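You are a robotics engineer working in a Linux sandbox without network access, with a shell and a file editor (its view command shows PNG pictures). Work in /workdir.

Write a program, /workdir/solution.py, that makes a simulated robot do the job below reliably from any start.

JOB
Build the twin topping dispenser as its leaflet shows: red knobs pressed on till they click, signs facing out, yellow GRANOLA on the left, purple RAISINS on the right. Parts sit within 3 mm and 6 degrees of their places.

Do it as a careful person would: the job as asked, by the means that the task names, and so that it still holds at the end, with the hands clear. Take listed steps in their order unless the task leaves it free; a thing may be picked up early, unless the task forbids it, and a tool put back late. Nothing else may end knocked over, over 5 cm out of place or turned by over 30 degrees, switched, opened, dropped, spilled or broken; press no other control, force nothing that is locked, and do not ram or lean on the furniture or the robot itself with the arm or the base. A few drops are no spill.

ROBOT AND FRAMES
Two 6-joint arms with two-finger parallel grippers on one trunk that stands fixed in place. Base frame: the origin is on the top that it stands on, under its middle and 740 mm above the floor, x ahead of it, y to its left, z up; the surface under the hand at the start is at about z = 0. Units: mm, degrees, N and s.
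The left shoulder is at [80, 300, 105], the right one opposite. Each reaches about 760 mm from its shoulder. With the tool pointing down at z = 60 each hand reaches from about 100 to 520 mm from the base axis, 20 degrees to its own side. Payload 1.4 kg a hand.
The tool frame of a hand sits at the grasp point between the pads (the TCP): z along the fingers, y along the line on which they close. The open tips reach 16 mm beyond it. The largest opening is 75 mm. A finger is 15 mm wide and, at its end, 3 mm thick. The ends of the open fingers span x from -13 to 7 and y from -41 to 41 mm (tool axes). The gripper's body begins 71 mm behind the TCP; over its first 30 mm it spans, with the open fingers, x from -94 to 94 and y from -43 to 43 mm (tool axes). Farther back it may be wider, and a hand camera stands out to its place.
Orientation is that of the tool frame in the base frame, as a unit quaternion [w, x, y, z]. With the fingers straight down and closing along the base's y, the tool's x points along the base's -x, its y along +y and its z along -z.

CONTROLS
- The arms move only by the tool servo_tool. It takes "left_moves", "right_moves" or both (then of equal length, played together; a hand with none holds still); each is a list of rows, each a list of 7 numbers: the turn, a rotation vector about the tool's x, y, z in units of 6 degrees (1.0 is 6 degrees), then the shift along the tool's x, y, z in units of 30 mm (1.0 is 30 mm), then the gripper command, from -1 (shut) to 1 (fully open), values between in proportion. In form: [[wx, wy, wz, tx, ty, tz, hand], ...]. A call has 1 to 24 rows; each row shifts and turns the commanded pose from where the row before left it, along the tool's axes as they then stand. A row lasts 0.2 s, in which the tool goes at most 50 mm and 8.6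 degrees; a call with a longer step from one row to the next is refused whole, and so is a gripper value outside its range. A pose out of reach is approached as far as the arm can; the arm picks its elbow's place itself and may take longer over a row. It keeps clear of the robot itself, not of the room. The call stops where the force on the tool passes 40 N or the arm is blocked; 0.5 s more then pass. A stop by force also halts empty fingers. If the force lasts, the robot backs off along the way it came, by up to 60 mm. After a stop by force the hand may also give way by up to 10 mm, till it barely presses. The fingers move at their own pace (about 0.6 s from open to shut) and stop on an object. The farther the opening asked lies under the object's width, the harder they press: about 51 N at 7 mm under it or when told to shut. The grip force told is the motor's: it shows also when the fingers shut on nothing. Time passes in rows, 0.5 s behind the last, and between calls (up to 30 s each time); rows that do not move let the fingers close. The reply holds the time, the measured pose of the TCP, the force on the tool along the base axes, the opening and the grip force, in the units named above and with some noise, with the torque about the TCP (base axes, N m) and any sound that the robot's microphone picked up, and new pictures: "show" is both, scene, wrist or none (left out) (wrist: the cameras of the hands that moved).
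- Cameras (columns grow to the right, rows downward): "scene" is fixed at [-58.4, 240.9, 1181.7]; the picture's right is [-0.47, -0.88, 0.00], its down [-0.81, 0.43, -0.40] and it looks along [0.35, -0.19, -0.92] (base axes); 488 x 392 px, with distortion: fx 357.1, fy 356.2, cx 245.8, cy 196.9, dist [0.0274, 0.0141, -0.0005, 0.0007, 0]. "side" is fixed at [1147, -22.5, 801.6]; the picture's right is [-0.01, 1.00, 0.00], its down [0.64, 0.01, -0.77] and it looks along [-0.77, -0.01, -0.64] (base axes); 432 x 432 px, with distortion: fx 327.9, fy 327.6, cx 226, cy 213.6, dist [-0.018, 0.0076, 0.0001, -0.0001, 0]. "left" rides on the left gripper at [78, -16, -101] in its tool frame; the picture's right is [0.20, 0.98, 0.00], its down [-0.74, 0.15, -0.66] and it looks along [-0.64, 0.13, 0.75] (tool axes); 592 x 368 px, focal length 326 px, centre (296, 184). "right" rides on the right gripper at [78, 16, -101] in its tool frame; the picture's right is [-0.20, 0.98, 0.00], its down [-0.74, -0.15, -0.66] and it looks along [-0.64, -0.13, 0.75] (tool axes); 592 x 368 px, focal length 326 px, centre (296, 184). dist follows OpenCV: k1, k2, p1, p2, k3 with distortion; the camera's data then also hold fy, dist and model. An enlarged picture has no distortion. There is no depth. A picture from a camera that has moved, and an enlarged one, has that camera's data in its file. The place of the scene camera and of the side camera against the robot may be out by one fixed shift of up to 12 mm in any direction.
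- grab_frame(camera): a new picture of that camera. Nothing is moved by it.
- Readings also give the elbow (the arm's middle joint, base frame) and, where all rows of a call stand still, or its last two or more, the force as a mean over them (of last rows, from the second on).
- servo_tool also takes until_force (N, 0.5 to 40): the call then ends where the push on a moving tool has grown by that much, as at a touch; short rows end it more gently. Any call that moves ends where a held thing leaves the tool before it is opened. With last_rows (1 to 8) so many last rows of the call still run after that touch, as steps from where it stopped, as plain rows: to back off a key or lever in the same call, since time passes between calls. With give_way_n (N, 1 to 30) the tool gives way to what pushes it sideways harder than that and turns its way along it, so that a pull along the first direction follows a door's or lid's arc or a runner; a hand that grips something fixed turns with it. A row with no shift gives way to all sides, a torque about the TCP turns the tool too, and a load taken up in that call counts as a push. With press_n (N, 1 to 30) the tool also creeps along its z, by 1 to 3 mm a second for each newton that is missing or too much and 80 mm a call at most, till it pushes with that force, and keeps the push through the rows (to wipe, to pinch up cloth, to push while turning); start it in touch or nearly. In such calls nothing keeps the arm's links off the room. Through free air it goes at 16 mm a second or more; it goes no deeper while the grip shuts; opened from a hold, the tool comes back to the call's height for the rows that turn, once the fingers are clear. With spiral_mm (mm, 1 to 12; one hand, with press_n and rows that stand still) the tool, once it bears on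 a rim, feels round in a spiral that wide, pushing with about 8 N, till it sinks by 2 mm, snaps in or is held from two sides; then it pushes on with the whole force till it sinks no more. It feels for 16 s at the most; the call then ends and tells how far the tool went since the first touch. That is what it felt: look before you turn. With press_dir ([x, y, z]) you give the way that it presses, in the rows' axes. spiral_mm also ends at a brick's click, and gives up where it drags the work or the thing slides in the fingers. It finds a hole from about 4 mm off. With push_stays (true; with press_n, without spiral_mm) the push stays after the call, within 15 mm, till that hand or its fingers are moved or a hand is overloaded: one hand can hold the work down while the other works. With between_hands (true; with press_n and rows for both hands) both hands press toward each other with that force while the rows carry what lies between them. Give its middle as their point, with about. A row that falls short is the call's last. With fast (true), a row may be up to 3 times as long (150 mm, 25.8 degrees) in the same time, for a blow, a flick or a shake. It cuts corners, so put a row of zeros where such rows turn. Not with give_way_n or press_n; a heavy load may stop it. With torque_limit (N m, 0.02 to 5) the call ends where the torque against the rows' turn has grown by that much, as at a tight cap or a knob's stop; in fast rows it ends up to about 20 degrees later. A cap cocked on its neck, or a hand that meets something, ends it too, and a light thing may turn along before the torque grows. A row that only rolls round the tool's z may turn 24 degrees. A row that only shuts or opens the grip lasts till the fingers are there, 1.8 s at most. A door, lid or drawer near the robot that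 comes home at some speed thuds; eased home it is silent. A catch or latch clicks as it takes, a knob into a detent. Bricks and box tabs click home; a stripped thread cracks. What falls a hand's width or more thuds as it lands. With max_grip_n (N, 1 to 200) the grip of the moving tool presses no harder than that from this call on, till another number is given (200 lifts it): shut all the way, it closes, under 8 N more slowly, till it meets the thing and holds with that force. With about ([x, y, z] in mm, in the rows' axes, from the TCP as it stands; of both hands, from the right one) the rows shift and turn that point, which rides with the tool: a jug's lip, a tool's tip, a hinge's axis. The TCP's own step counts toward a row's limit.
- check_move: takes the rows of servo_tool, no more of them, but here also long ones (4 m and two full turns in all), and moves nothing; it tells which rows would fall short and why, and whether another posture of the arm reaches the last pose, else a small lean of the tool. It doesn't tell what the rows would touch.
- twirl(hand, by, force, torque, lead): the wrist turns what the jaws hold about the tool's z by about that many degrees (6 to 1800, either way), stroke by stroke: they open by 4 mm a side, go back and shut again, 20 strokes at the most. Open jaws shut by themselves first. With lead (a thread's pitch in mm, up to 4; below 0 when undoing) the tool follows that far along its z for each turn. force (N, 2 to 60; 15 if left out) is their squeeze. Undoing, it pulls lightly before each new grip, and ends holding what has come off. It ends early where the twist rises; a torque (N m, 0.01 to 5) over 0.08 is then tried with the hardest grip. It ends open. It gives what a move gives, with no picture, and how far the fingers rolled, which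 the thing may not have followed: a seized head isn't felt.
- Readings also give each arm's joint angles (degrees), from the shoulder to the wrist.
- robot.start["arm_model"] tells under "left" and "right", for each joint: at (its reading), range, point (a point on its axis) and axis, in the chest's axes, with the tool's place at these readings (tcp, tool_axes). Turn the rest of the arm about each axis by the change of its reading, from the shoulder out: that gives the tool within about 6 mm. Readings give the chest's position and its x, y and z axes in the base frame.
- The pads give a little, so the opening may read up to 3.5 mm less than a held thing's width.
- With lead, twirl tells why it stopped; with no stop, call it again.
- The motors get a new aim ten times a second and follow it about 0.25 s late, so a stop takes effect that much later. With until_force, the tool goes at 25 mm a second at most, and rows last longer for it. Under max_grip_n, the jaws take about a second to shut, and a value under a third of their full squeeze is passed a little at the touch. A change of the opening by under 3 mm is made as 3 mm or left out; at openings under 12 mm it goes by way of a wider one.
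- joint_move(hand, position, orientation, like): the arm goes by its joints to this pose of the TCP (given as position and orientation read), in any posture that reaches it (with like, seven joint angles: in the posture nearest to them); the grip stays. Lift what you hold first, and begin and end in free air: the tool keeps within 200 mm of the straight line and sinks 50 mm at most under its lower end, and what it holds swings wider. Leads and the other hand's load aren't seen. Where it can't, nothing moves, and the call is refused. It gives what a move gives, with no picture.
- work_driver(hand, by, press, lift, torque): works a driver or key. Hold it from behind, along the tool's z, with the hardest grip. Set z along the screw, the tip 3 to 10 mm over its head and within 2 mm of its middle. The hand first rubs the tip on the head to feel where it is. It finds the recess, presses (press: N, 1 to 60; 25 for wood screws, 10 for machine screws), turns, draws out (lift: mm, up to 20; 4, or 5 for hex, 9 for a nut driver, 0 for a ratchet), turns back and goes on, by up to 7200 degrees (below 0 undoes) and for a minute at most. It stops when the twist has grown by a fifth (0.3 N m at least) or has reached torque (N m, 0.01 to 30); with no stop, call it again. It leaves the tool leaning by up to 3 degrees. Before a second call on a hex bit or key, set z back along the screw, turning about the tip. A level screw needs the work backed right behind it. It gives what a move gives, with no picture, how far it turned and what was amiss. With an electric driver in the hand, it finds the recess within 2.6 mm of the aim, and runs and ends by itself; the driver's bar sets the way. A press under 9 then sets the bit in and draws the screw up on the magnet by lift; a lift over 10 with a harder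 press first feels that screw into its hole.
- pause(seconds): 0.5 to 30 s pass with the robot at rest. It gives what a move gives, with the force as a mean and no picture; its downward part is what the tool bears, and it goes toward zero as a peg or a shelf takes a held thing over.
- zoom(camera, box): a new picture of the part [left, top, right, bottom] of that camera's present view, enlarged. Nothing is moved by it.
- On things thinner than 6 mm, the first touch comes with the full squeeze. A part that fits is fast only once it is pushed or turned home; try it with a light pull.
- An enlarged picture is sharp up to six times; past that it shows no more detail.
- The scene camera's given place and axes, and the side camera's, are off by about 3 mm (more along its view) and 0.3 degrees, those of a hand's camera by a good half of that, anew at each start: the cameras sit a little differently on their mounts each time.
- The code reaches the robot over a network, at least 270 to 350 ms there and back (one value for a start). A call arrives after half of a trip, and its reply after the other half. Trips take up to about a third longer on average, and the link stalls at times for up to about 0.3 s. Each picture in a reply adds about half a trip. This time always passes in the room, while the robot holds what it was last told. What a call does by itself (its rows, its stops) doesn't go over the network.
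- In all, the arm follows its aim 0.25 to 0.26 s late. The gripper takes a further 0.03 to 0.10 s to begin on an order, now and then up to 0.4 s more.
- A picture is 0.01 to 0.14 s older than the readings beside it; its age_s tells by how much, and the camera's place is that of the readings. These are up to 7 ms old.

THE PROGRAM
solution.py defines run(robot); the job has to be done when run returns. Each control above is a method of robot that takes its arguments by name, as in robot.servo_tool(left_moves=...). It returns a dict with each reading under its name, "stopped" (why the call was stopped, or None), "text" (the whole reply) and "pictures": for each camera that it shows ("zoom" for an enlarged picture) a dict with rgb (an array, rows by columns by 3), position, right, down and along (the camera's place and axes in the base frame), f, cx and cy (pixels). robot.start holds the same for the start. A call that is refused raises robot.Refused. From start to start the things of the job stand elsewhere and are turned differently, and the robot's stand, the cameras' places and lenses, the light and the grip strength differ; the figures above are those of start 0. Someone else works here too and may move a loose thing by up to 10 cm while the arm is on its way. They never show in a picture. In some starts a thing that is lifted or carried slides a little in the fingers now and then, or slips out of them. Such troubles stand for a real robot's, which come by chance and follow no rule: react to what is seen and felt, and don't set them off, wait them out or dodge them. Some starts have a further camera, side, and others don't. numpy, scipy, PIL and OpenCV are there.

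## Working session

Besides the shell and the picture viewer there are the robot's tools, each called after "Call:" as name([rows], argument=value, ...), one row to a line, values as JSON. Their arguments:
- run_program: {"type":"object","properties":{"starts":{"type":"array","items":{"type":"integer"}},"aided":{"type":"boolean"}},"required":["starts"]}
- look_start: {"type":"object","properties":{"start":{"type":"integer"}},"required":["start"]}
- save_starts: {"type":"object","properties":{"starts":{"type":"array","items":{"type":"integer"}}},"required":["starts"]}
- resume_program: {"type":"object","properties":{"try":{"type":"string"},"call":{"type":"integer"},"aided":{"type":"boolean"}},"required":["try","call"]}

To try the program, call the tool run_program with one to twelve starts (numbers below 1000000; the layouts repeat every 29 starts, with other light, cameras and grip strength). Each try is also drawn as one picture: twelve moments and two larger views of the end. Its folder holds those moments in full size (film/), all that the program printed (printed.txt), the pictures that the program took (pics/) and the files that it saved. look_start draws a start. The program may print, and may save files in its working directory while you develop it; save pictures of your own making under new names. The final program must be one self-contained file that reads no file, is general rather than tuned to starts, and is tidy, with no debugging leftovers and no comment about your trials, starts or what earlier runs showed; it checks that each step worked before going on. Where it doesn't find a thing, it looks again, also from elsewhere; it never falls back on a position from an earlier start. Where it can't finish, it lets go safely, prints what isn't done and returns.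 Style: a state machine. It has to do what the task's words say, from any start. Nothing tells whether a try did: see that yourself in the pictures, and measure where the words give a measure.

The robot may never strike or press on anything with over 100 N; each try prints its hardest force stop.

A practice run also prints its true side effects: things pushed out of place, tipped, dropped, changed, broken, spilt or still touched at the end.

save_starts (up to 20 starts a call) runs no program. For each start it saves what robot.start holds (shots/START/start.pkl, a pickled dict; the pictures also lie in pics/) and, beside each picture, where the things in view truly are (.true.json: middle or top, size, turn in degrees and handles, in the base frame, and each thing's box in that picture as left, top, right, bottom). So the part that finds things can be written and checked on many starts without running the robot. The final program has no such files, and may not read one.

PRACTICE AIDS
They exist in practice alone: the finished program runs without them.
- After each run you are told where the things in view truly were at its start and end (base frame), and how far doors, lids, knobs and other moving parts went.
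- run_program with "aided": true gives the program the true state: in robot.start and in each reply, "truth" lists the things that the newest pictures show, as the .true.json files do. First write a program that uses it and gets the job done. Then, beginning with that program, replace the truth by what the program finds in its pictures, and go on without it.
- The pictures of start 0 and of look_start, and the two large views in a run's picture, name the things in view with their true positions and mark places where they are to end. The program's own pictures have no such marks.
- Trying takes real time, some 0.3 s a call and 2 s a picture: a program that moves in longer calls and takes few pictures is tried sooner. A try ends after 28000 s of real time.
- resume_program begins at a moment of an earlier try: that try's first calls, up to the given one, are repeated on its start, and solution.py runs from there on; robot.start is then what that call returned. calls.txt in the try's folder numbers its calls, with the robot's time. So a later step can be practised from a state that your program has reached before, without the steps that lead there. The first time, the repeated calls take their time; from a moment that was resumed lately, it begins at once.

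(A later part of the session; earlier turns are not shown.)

Call:
run_program(starts=[138,139,140,141,142,143,144,145,146,147])

```text
start 138: the program ran to its end; ended at 2353 s after 1242 calls; force stops 0; side effects: none; picture: runs/048_start138/film.png
truly, at the start (base frame, mm): dispenser stand middle [287.0, 48.0, 54.0], turned 89.0 degrees; catch pan middle [314.0, 369.0, 11.0], turned 178.0 degrees; black chute middle [154.0, -38.0, 19.0], turned -17.0 degrees; wheel housing middle [238.0, 245.0, 20.0], turned 83.0 degrees; paddle wheel middle [501.0, 96.0, 21.0], turned -89.0 degrees; clear hopper middle [593.0, 294.0, 53.0], turned -172.0 degrees; granola sign middle [405.0, -17.0, 22.0], turned -97.0 degrees; hopper cover middle [461.0, 224.0, 16.0], turned 107.0 degrees; catch pan middle [327.0, -431.0, 11.0], turned -35.0 degrees; black chute middle [271.0, -173.0, 19.0], turned 42.0 degrees; wheel housing middle [376.0, -227.0, 20.0], turned -53.0 degrees; paddle wheel middle [501.0, -114.0, 21.0], turned -87.0 degrees; clear hopper middle [632.0, -334.0, 53.0], turned -82.0 degrees; raisins sign middle [457.0, -24.0, 22.0], turned -97.0 degrees; hopper cover middle [486.0, -206.0, 16.0], turned -88.0 degrees; red knob middle [147.0, 169.0, 15.0], turned -101.0 degrees
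truly, at the end (base frame, mm): dispenser stand middle [287.0, 48.0, 54.0], turned 89.0 degrees; catch pan middle [315.0, 113.0, 21.0], turned 89.0 degrees; black chute middle [285.0, -19.0, 76.0], turned 53.0 degrees; wheel housing middle [289.0, 114.0, 115.0], turned 88.0 degrees; paddle wheel middle [296.0, -19.0, 127.0], turned 89.0 degrees; clear hopper middle [288.0, -17.0, 180.0], turned 89.0 degrees; granola sign middle [335.0, -18.0, 213.0], turned 89.0 degrees; hopper cover middle [284.0, -18.0, 241.0], turned -1.0 degrees; catch pan middle [312.0, -18.0, 21.0], turned 89.0 degrees; black chute middle [290.0, 114.0, 76.0], turned 101.0 degrees; wheel housing middle [285.0, -18.0, 115.0], turned -91.0 degrees; paddle wheel middle [299.0, 113.0, 127.0], turned 88.0 degrees; clear hopper middle [291.0, 114.0, 180.0], turned 88.0 degrees; raisins sign middle [337.0, 111.0, 213.0], turned 88.0 degrees; hopper cover middle [287.0, 114.0, 241.0], turned -2.0 degrees; red knob middle [338.0, -19.0, 127.0], turned -91.0 degrees
grasp: the fingers met something
approach: the left arm is held back
approach: the wheel isn't where it was

start 139: the program ran to its end; ended at 2124 s after 1248 calls; force stops 0; side effects: none; picture: runs/048_start139/film.png
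truly, at the start (base frame, mm): dispenser stand middle [333.0, -34.0, 54.0], turned -90.0 degrees; catch pan middle [211.0, 325.0, 11.0], turned 78.0 degrees; black chute middle [145.0, 115.0, 19.0], turned 134.0 degrees; wheel housing middle [365.0, 207.0, 20.0], turned -165.0 degrees; paddle wheel middle [471.0, 55.0, 21.0], turned -80.0 degrees; clear hopper middle [468.0, 318.0, 53.0], turned 8.0 degrees; granola sign middle [457.0, -62.0, 22.0], turned -94.0 degrees; hopper cover middle [481.0, 174.0, 16.0], turned -82.0 degrees; catch pan middle [233.0, -475.0, 11.0], turned 15.0 degrees; black chute middle [167.0, -36.0, 19.0], turned 40.0 degrees; wheel housing middle [257.0, -324.0, 20.0], turned -139.0 degrees; paddle wheel middle [493.0, -143.0, 21.0], turned -87.0 degrees; clear hopper middle [613.0, -446.0, 53.0], turned 13.0 degrees; raisins sign middle [509.0, -65.0, 22.0], turned -94.0 degrees; hopper cover middle [426.0, -250.0, 16.0], turned -88.0 degrees; red knob middle [245.0, 209.0, 15.0], turned 99.0 degrees
truly, at the end (base frame, mm): dispenser stand middle [333.0, -34.0, 54.0], turned -90.0 degrees; catch pan middle [306.0, 30.0, 21.0], turned -90.0 degrees; black chute middle [333.0, 32.0, 76.0], turned 147.0 degrees; wheel housing middle [332.0, 31.0, 115.0], turned -91.0 degrees; paddle wheel middle [321.0, 31.0, 127.0], turned -91.0 degrees; clear hopper middle [328.0, 31.0, 180.0], turned -91.0 degrees; granola sign middle [281.0, 31.0, 213.0], turned -91.0 degrees; hopper cover middle [332.0, 30.0, 241.0], turned -92.0 degrees; catch pan middle [306.0, -99.0, 21.0], turned -90.0 degrees; black chute middle [333.0, -101.0, 76.0], turned -37.0 degrees; wheel housing middle [332.0, -100.0, 115.0], turned -90.0 degrees; paddle wheel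 middle [322.0, -100.0, 127.0], turned -90.0 degrees; clear hopper middle [328.0, -99.0, 180.0], turned -90.0 degrees; raisins sign middle [281.0, -100.0, 213.0], turned -91.0 degrees; hopper cover middle [332.0, -100.0, 241.0], turned -91.0 degrees; red knob middle [278.0, 32.0, 126.0], turned -90.0 degrees
inspect: the left arm is held back
grasp: the fingers shut to 0.0 mm
carry: the move stopped: stopped in row 14 (right hand): the held thing left the tool; the commanded pose is now the measured one

start 140: the program ran to its end; ended at 1389 s after 843 calls; force stops 0; side effects: none; picture: runs/048_start140/film.png
truly, at the start (base frame, mm): dispenser stand middle [248.0, 43.0, 54.0], turned 170.0 degrees; catch pan middle [341.0, 361.0, 11.0], turned -87.0 degrees; black chute middle [197.0, 231.0, 19.0], turned -135.0 degrees; wheel housing middle [331.0, 254.0, 20.0], turned 105.0 degrees; paddle wheel middle [488.0, 203.0, 21.0], turned -94.0 degrees; clear hopper middle [607.0, 477.0, 53.0], turned 53.0 degrees; granola sign middle [452.0, 71.0, 22.0], turned -92.0 degrees; hopper cover middle [485.0, 295.0, 16.0], turned -90.0 degrees; catch pan middle [224.0, -269.0, 11.0], turned -137.0 degrees; black chute middle [126.0, -138.0, 19.0], turned 119.0 degrees; wheel housing middle [356.0, -123.0, 20.0], turned -88.0 degrees; paddle wheel middle [485.0, -10.0, 21.0], turned -90.0 degrees; clear hopper middle [514.0, -284.0, 53.0], turned 126.0 degrees; raisins sign middle [504.0, 70.0, 22.0], turned -92.0 degrees; hopper cover middle [469.0, -105.0, 16.0], turned -81.0 degrees; red knob middle [162.0, 484.0, 15.0], turned -73.0 degrees
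truly, at the end (base frame, mm): dispenser stand middle [248.0, 43.0, 54.0], turned 170.0 degrees; catch pan middle [187.0, 81.0, 21.0], turned 170.0 degrees; black chute middle [183.0, 56.0, 76.0], turned -160.0 degrees; wheel housing middle [183.0, 55.0, 115.0], turned -9.0 degrees; paddle wheel middle [315.0, 41.0, 127.0], turned 170.0 degrees; clear hopper middle [313.0, 35.0, 180.0], turned 170.0 degrees; granola sign middle [322.0, 80.0, 213.0], turned 170.0 degrees; hopper cover middle [312.0, 32.0, 241.0], turned -100.0 degrees; catch pan middle [317.0, 58.0, 21.0], turned 170.0 degrees; black chute middle [313.0, 32.0, 76.0], turned -175.0 degrees; wheel housing middle [313.0, 31.0, 115.0], turned -10.0 degrees; paddle wheel middle [184.0, 65.0, 127.0], turned 171.0 degrees; clear hopper middle [184.0, 58.0, 180.0], turned 171.0 degrees; raisins sign middle [190.0, 104.0, 213.0], turned 172.0 degrees; hopper cover middle [184.0, 55.0, 241.0], turned -9.0 degrees; red knob middle [191.0, 107.0, 127.0], turned 171.0 degrees

start 141: the program ran to its end; ended at 1478 s after 890 calls; force stops 0; side effects: none; picture: runs/048_start141/film.png
truly, at the start (base frame, mm): dispenser stand middle [323.0, 77.0, 54.0], turned -90.0 degrees; catch pan middle [327.0, 467.0, 11.0], turned 58.0 degrees; black chute middle [154.0, 384.0, 19.0], turned -62.0 degrees; wheel housing middle [284.0, 344.0, 20.0], turned 128.0 degrees; paddle wheel middle [477.0, 198.0, 21.0], turned -102.0 degrees; clear hopper middle [564.0, 485.0, 53.0], turned -63.0 degrees; granola sign middle [459.0, 97.0, 22.0], turned -98.0 degrees; hopper cover middle [403.0, 314.0, 16.0], turned -171.0 degrees; catch pan middle [328.0, -341.0, 11.0], turned 172.0 degrees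; black chute middle [139.0, 26.0, 19.0], turned 84.0 degrees; wheel housing middle [123.0, -146.0, 20.0], turned 166.0 degrees; paddle wheel middle [462.0, 4.0, 21.0], turned -95.0 degrees; clear hopper middle [565.0, -194.0, 53.0], turned -124.0 degrees; raisins sign middle [510.0, 90.0, 22.0], turned -98.0 degrees; hopper cover middle [302.0, -143.0, 16.0], turned 7.0 degrees; red knob middle [222.0, 259.0, 15.0], turned 158.0 degrees
truly, at the end (base frame, mm): dispenser stand middle [323.0, 77.0, 54.0], turned -90.0 degrees; catch pan middle [296.0, 10.0, 21.0], turned -90.0 degrees; black chute middle [322.0, 142.0, 76.0], turned 132.0 degrees; wheel housing middle [322.0, 11.0, 115.0], turned 90.0 degrees; paddle wheel middle [314.0, 141.0, 127.0], turned -90.0 degrees; clear hopper middle [320.0, 142.0, 180.0], turned -90.0 degrees; granola sign middle [274.0, 142.0, 213.0], turned -90.0 degrees; hopper cover middle [324.0, 142.0, 241.0], turned -180.0 degrees; catch pan middle [296.0, 143.0, 21.0], turned -90.0 degrees; black chute middle [322.0, 10.0, 76.0], turned 99.0 degrees; wheel housing middle [324.0, 142.0, 115.0], turned -90.0 degrees; paddle wheel middle [311.0, 11.0, 127.0], turned -90.0 degrees; clear hopper middle [318.0, 11.0, 180.0], turned -89.0 degrees; raisins sign middle [272.0, 10.0, 213.0], turned -89.0 degrees; hopper cover middle [323.0, 11.0, 241.0], turned 1.0 degrees; red knob middle [271.0, 141.0, 127.0], turned 90.0 degrees

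start 142: the program ran to its end; ended at 1455 s after 846 calls; force stops 0; side effects: none; picture: runs/048_start142/film.png
truly, at the start (base frame, mm): dispenser stand middle [289.0, -61.0, 54.0], turned -89.0 degrees; catch pan middle [297.0, 302.0, 11.0], turned 20.0 degrees; black chute middle [289.0, 135.0, 19.0], turned -58.0 degrees; wheel housing middle [162.0, 145.0, 20.0], turned 72.0 degrees; paddle wheel middle [435.0, 40.0, 21.0], turned -90.0 degrees; clear hopper middle [502.0, 328.0, 53.0], turned -71.0 degrees; granola sign middle [407.0, -49.0, 22.0], turned -96.0 degrees; hopper cover middle [411.0, 140.0, 16.0], turned -83.0 degrees; catch pan middle [362.0, -519.0, 11.0], turned 131.0 degrees; black chute middle [154.0, -216.0, 19.0], turned -117.0 degrees; wheel housing middle [303.0, -314.0, 20.0], turned 149.0 degrees; paddle wheel middle [439.0, -176.0, 21.0], turned -86.0 degrees; clear hopper middle [550.0, -417.0, 53.0], turned -21.0 degrees; raisins sign middle [458.0, -54.0, 22.0], turned -96.0 degrees; hopper cover middle [435.0, -265.0, 16.0], turned -90.0 degrees; red knob middle [74.0, 149.0, 15.0], turned -178.0 degrees
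truly, at the end (base frame, mm): dispenser stand middle [289.0, -61.0, 54.0], turned -89.0 degrees; catch pan middle [261.0, 5.0, 21.0], turned -89.0 degrees; black chute middle [290.0, -128.0, 76.0], turned -117.0 degrees; wheel housing middle [288.0, 5.0, 115.0], turned 91.0 degrees; paddle wheel middle [277.0, 5.0, 127.0], turned -89.0 degrees; clear hopper middle [285.0, 4.0, 180.0], turned -89.0 degrees; granola sign middle [239.0, 3.0, 213.0], turned -89.0 degrees; hopper cover middle [289.0, 4.0, 241.0], turned -89.0 degrees; catch pan middle [263.0, -127.0, 21.0], turned -89.0 degrees; black chute middle [287.0, 4.0, 76.0], turned -85.0 degrees; wheel housing middle [289.0, -127.0, 115.0], turned 91.0 degrees; paddle wheel middle [278.0, -128.0, 127.0], turned -89.0 degrees; clear hopper middle [286.0, -127.0, 180.0], turned -89.0 degrees; raisins sign middle [240.0, -127.0, 213.0], turned -89.0 degrees; hopper cover middle [291.0, -126.0, 241.0], turned -89.0 degrees; red knob middle [234.0, 5.0, 126.0], turned -89.0 degrees

start 143: the program ran to its end; ended at 1572 s after 964 calls; force stops 0; side effects: none; picture: runs/048_start143/film.png
truly, at the start (base frame, mm): dispenser stand middle [325.0, -110.0, 54.0], turned -90.0 degrees; catch pan middle [347.0, 117.0, 11.0], turned 126.0 degrees; black chute middle [166.0, -167.0, 19.0], turned -101.0 degrees; wheel housing middle [159.0, 66.0, 20.0], turned 7.0 degrees; paddle wheel middle [478.0, -15.0, 21.0], turned -94.0 degrees; clear hopper middle [492.0, 213.0, 53.0], turned 2.0 degrees; granola sign middle [448.0, -94.0, 22.0], turned -95.0 degrees; hopper cover middle [485.0, 95.0, 16.0], turned -90.0 degrees; catch pan middle [337.0, -470.0, 11.0], turned 4.0 degrees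; black chute middle [267.0, -329.0, 19.0], turned -34.0 degrees; wheel housing middle [542.0, -415.0, 20.0], turned 119.0 degrees; paddle wheel middle [486.0, -195.0, 21.0], turned -106.0 degrees; clear hopper middle [504.0, -552.0, 53.0], turned -7.0 degrees; raisins sign middle [500.0, -98.0, 22.0], turned -95.0 degrees; hopper cover middle [417.0, -315.0, 16.0], turned 8.0 degrees; red knob middle [87.0, 92.0, 15.0], turned -177.0 degrees
truly, at the end (base frame, mm): dispenser stand middle [325.0, -110.0, 54.0], turned -90.0 degrees; catch pan middle [298.0, -44.0, 21.0], turned -90.0 degrees; black chute middle [324.0, -44.0, 76.0], turned -119.0 degrees; wheel housing middle [325.0, -44.0, 115.0], turned -91.0 degrees; paddle wheel middle [314.0, -44.0, 127.0], turned -91.0 degrees; clear hopper middle [322.0, -44.0, 180.0], turned -91.0 degrees; granola sign middle [275.0, -44.0, 213.0], turned -91.0 degrees; hopper cover middle [326.0, -44.0, 241.0], turned -91.0 degrees; catch pan middle [298.0, -176.0, 21.0], turned -90.0 degrees; black chute middle [324.0, -177.0, 76.0], turned -3.0 degrees; wheel housing middle [326.0, -176.0, 115.0], turned 90.0 degrees; paddle wheel middle [315.0, -175.0, 127.0], turned -91.0 degrees; clear hopper middle [322.0, -176.0, 180.0], turned -90.0 degrees; raisins sign middle [276.0, -175.0, 213.0], turned -91.0 degrees; hopper cover middle [326.0, -176.0, 241.0], turned 0.0 degrees; red knob middle [271.0, -43.0, 127.0], turned -91.0 degrees

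start 144: the program ran to its end; ended at 1508 s after 887 calls; force stops 0; side effects: none; picture: runs/048_start144/film.png
truly, at the start (base frame, mm): dispenser stand middle [311.0, -64.0, 54.0], turned -91.0 degrees; catch pan middle [331.0, 307.0, 11.0], turned 94.0 degrees; black chute middle [158.0, 177.0, 19.0], turned -81.0 degrees; wheel housing middle [372.0, 187.0, 20.0], turned 27.0 degrees; paddle wheel middle [463.0, 102.0, 21.0], turned -81.0 degrees; clear hopper middle [646.0, 263.0, 53.0], turned 161.0 degrees; granola sign middle [441.0, -46.0, 22.0], turned -90.0 degrees; hopper cover middle [497.0, 290.0, 16.0], turned -130.0 degrees; catch pan middle [167.0, -427.0, 11.0], turned -54.0 degrees; black chute middle [333.0, -318.0, 19.0], turned 163.0 degrees; wheel housing middle [150.0, -56.0, 20.0], turned -107.0 degrees; paddle wheel middle [459.0, -131.0, 21.0], turned -92.0 degrees; clear hopper middle [478.0, -500.0, 53.0], turned 15.0 degrees; raisins sign middle [493.0, -45.0, 22.0], turned -90.0 degrees; hopper cover middle [485.0, -265.0, 16.0], turned -90.0 degrees; red knob middle [176.0, 87.0, 15.0], turned 175.0 degrees
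truly, at the end (base frame, mm): dispenser stand middle [312.0, -64.0, 54.0], turned -91.0 degrees; catch pan middle [283.0, -129.0, 21.0], turned -91.0 degrees; black chute middle [312.0, 1.0, 76.0], turned -82.0 degrees; wheel housing middle [313.0, 3.0, 115.0], turned 88.0 degrees; paddle wheel middle [298.0, -131.0, 127.0], turned -91.0 degrees; clear hopper middle [310.0, 3.0, 180.0], turned -92.0 degrees; granola sign middle [264.0, 4.0, 213.0], turned -91.0 degrees; hopper cover middle [314.0, 2.0, 241.0], turned 178.0 degrees; catch pan middle [286.0, 2.0, 21.0], turned -91.0 degrees; black chute middle [309.0, -131.0, 76.0], turned 175.0 degrees; wheel housing middle [309.0, -131.0, 115.0], turned -91.0 degrees; paddle wheel middle [302.0, 3.0, 127.0], turned -92.0 degrees; clear hopper middle [306.0, -130.0, 180.0], turned -91.0 degrees; raisins sign middle [260.0, -130.0, 213.0], turned -90.0 degrees; hopper cover middle [311.0, -130.0, 241.0], turned -91.0 degrees; red knob middle [259.0, 5.0, 126.0], turned -92.0 degrees

start 145: the program ran to its end; ended at 1521 s after 930 calls; force stops 0; side effects: none; picture: runs/048_start145/film.png
truly, at the start (base frame, mm): dispenser stand middle [334.0, 2.0, 54.0], turned -93.0 degrees; catch pan middle [353.0, 309.0, 11.0], turned -80.0 degrees; black chute middle [279.0, 196.0, 19.0], turned -69.0 degrees; wheel housing middle [104.0, 75.0, 20.0], turned 23.0 degrees; paddle wheel middle [492.0, 72.0, 21.0], turned -90.0 degrees; clear hopper middle [575.0, 398.0, 53.0], turned -156.0 degrees; granola sign middle [458.0, -7.0, 22.0], turned -102.0 degrees; hopper cover middle [485.0, 195.0, 16.0], turned -90.0 degrees; catch pan middle [406.0, -384.0, 11.0], turned -153.0 degrees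; black chute middle [239.0, -218.0, 19.0], turned 164.0 degrees; wheel housing middle [323.0, -189.0, 20.0], turned 87.0 degrees; paddle wheel middle [480.0, -104.0, 21.0], turned -87.0 degrees; clear hopper middle [620.0, -384.0, 53.0], turned 120.0 degrees; raisins sign middle [509.0, -19.0, 22.0], turned -102.0 degrees; hopper cover middle [485.0, -215.0, 16.0], turned -90.0 degrees; red knob middle [138.0, 177.0, 15.0], turned 55.0 degrees
truly, at the end (base frame, mm): dispenser stand middle [289.0, 31.0, 54.0], turned -91.0 degrees; catch pan middle [261.0, -34.0, 21.0], turned -91.0 degrees; black chute middle [287.0, -34.0, 76.0], turned -71.0 degrees; wheel housing middle [291.0, 97.0, 115.0], turned 89.0 degrees; paddle wheel middle [280.0, 98.0, 127.0], turned -91.0 degrees; clear hopper middle [287.0, 97.0, 180.0], turned -92.0 degrees; granola sign middle [240.0, 99.0, 213.0], turned -92.0 degrees; hopper cover middle [290.0, 97.0, 241.0], turned -92.0 degrees; catch pan middle [263.0, 97.0, 21.0], turned -92.0 degrees; black chute middle [290.0, 96.0, 76.0], turned -106.0 degrees; wheel housing middle [287.0, -34.0, 115.0], turned 89.0 degrees; paddle wheel middle [277.0, -34.0, 127.0], turned -91.0 degrees; clear hopper middle [283.0, -34.0, 180.0], turned -91.0 degrees; raisins sign middle [236.0, -32.0, 213.0], turned -91.0 degrees; hopper cover middle [287.0, -35.0, 241.0], turned -91.0 degrees; red knob middle [237.0, 99.0, 127.0], turned 89.0 degrees
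confirm: the stand isn't where it was

start 146: the program ran to its end; ended at 2334 s after 1275 calls; force stops 0; side effects: none; picture: runs/048_start146/film.png
truly, at the start (base frame, mm): dispenser stand middle [290.0, -342.0, 54.0], turned 178.0 degrees; catch pan middle [396.0, 42.0, 11.0], turned -78.0 degrees; black chute middle [167.0, -149.0, 19.0], turned 1.0 degrees; wheel housing middle [284.0, -206.0, 20.0], turned 156.0 degrees; paddle wheel middle [490.0, -213.0, 21.0], turned -94.0 degrees; clear hopper middle [546.0, 39.0, 53.0], turned -177.0 degrees; granola sign middle [470.0, -332.0, 22.0], turned -90.0 degrees; hopper cover middle [484.0, -110.0, 16.0], turned 82.0 degrees; catch pan middle [354.0, -677.0, 11.0], turned -21.0 degrees; black chute middle [67.0, -489.0, 19.0], turned -114.0 degrees; wheel housing middle [333.0, -533.0, 20.0], turned -49.0 degrees; paddle wheel middle [485.0, -416.0, 21.0], turned -85.0 degrees; clear hopper middle [603.0, -648.0, 53.0], turned 77.0 degrees; raisins sign middle [522.0, -332.0, 22.0], turned -90.0 degrees; hopper cover middle [485.0, -515.0, 16.0], turned -90.0 degrees; red knob middle [270.0, -78.0, 15.0], turned -60.0 degrees
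truly, at the end (base frame, mm): dispenser stand middle [290.0, -343.0, 54.0], turned 178.0 degrees; catch pan middle [224.0, -314.0, 21.0], turned 178.0 degrees; black chute middle [224.0, -340.0, 76.0], turned -31.0 degrees; wheel housing middle [225.0, -341.0, 115.0], turned 178.0 degrees; paddle wheel middle [226.0, -330.0, 127.0], turned 178.0 degrees; clear hopper middle [356.0, -341.0, 180.0], turned 179.0 degrees; granola sign middle [358.0, -294.0, 213.0], turned 179.0 degrees; hopper cover middle [224.0, -341.0, 241.0], turned 88.0 degrees; catch pan middle [358.0, -318.0, 21.0], turned 178.0 degrees; black chute middle [356.0, -344.0, 76.0], turned 65.0 degrees; wheel housing middle [355.0, -344.0, 115.0], turned -2.0 degrees; paddle wheel middle [355.0, -335.0, 127.0], turned 180.0 degrees; clear hopper middle [225.0, -337.0, 180.0], turned 178.0 degrees; raisins sign middle [226.0, -290.0, 213.0], turned -1.0 degrees; hopper cover middle [356.0, -344.0, 241.0], turned -91.0 degrees; red knob middle [355.0, -292.0, 127.0], turned 179.0 degrees
approach: the raisins isn't where it was
choose: no hand can bring the raisins to its place
choose: no hand can bring the raisins to its place
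choose: no hand can bring the raisins to its place
choose: no hand can bring the raisins to its place
choose: no hand can bring the raisins to its place
choose: no hand can bring the raisins to its place

start 147: the program ran to its end; ended at 1995 s after 1095 calls; force stops 0; side effects: none; picture: runs/048_start147/film.png
truly, at the start (base frame, mm): dispenser stand middle [328.0, -203.0, 54.0], turned -94.0 degrees; catch pan middle [198.0, 156.0, 11.0], turned 88.0 degrees; black chute middle [193.0, -15.0, 19.0], turned 2.0 degrees; wheel housing middle [325.0, 68.0, 20.0], turned 50.0 degrees; paddle wheel middle [490.0, -141.0, 21.0], turned -92.0 degrees; clear hopper middle [628.0, 91.0, 53.0], turned -20.0 degrees; granola sign middle [447.0, -224.0, 22.0], turned -90.0 degrees; hopper cover middle [464.0, 19.0, 16.0], turned -81.0 degrees; catch pan middle [330.0, -645.0, 11.0], turned 68.0 degrees; black chute middle [166.0, -430.0, 19.0], turned -15.0 degrees; wheel housing middle [156.0, -331.0, 20.0], turned -163.0 degrees; paddle wheel middle [482.0, -308.0, 21.0], turned -88.0 degrees; clear hopper middle [534.0, -555.0, 53.0], turned -18.0 degrees; raisins sign middle [499.0, -225.0, 22.0], turned -90.0 degrees; hopper cover middle [311.0, -469.0, 16.0], turned 104.0 degrees; red knob middle [80.0, -81.0, 15.0], turned -144.0 degrees
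truly, at the end (base frame, mm): dispenser stand middle [328.0, -203.0, 54.0], turned -94.0 degrees; catch pan middle [296.0, -266.0, 21.0], turned -94.0 degrees; black chute middle [322.0, -269.0, 76.0], turned -61.0 degrees; wheel housing middle [333.0, -137.0, 115.0], turned 85.0 degrees; paddle wheel middle [323.0, -136.0, 127.0], turned -96.0 degrees; clear hopper middle [317.0, -269.0, 180.0], turned -94.0 degrees; granola sign middle [284.0, -131.0, 213.0], turned -95.0 degrees; hopper cover middle [464.0, 19.0, 16.0], turned -81.0 degrees; catch pan middle [306.0, -135.0, 21.0], turned -94.0 degrees; black chute middle [331.0, -136.0, 76.0], turned 71.0 degrees; wheel housing middle [322.0, -270.0, 115.0], turned 86.0 degrees; paddle wheel middle [313.0, -269.0, 127.0], turned -94.0 degrees; clear hopper middle [330.0, -137.0, 180.0], turned -95.0 degrees; raisins sign middle [291.0, -581.0, 2.0], turned -135.0 degrees; hopper cover middle [311.0, -469.0, 16.0], turned 104.0 degrees; red knob middle [271.0, -266.0, 127.0], turned -91.0 degrees
set_down: the raisins isn't where it was
choose: no hand can bring the raisins to its place
choose: no hand can bring the raisins to its place
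choose: no hand can bring the raisins to its place
choose: no hand can bring the raisins to its place
choose: no hand can bring the raisins to its place
choose: no hand can bring the raisins to its place
choose: no hand can bring the raisins to its place
choose: no hand can bring the raisins to its place
choose: no hand can bring the raisins to its place
choose: no hand can bring the raisins to its place
choose: no hand can bring the raisins to its place
choose: no hand can bring the raisins to its place
choose: no hand can bring the raisins to its place
choose: no hand can bring the raisins to its place
choose: no hand can bring the raisins to its place
choose: no hand can bring the raisins to its place
not done: raisins and the steps that follow
```

```bash
cd /workdir; cat runs/048_start146/printed.txt; echo ------; cat runs/048_start147/printed.txt; wc -l src/*; ls runs/048_start146 runs/048_start146/film; diff solution.py /tmp/final048.py && echo same
```

```text
approach: the raisins isn't where it was
choose: no hand can bring the raisins to its place
choose: no hand can bring the raisins to its place
choose: no hand can bring the raisins to its place
choose: no hand can bring the raisins to its place
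choose: no hand can bring the raisins to its place
choose: no hand can bring the raisins to its place
------
set_down: the raisins isn't where it was
choose: no hand can bring the raisins to its place
choose: no hand can bring the raisins to its place
choose: no hand can bring the raisins to its place
choose: no hand can bring the raisins to its place
choose: no hand can bring the raisins to its place
choose: no hand can bring the raisins to its place
choose: no hand can bring the raisins to its place
choose: no hand can bring the raisins to its place
choose: no hand can bring the raisins to its place
choose: no hand can bring the raisins to its place
choose: no hand can bring the raisins to its place
choose: no hand can bring the raisins to its place
choose: no hand can bring the raisins to its place
choose: no hand can bring the raisins to its place
choose: no hand can bring the raisins to its place
choose: no hand can bring the raisins to its place
not done: raisins and the steps that follow
   131 src/a_base.py
   177 src/b_shape.py
   144 src/c_models.py
   374 src/d_vision.py
   242 src/e_arm.py
   220 src/f_rig.py
   167 src/g_kinds.py
   533 src/h_plan.py
   402 src/i_sight.py
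   778 src/j_job.py
  3168 total
runs/048_start146:
calls.txt
film
film.png
pics
printed.txt
solution.py

runs/048_start146/film:
00_0s.png
01_74s.png
02_136s.png
03_239s.png
04_373s.png
05_591s.png
06_809s.png
07_1054s.png
08_1300s.png
09_1608s.png
10_1986s.png
11_2334s.png
same
```

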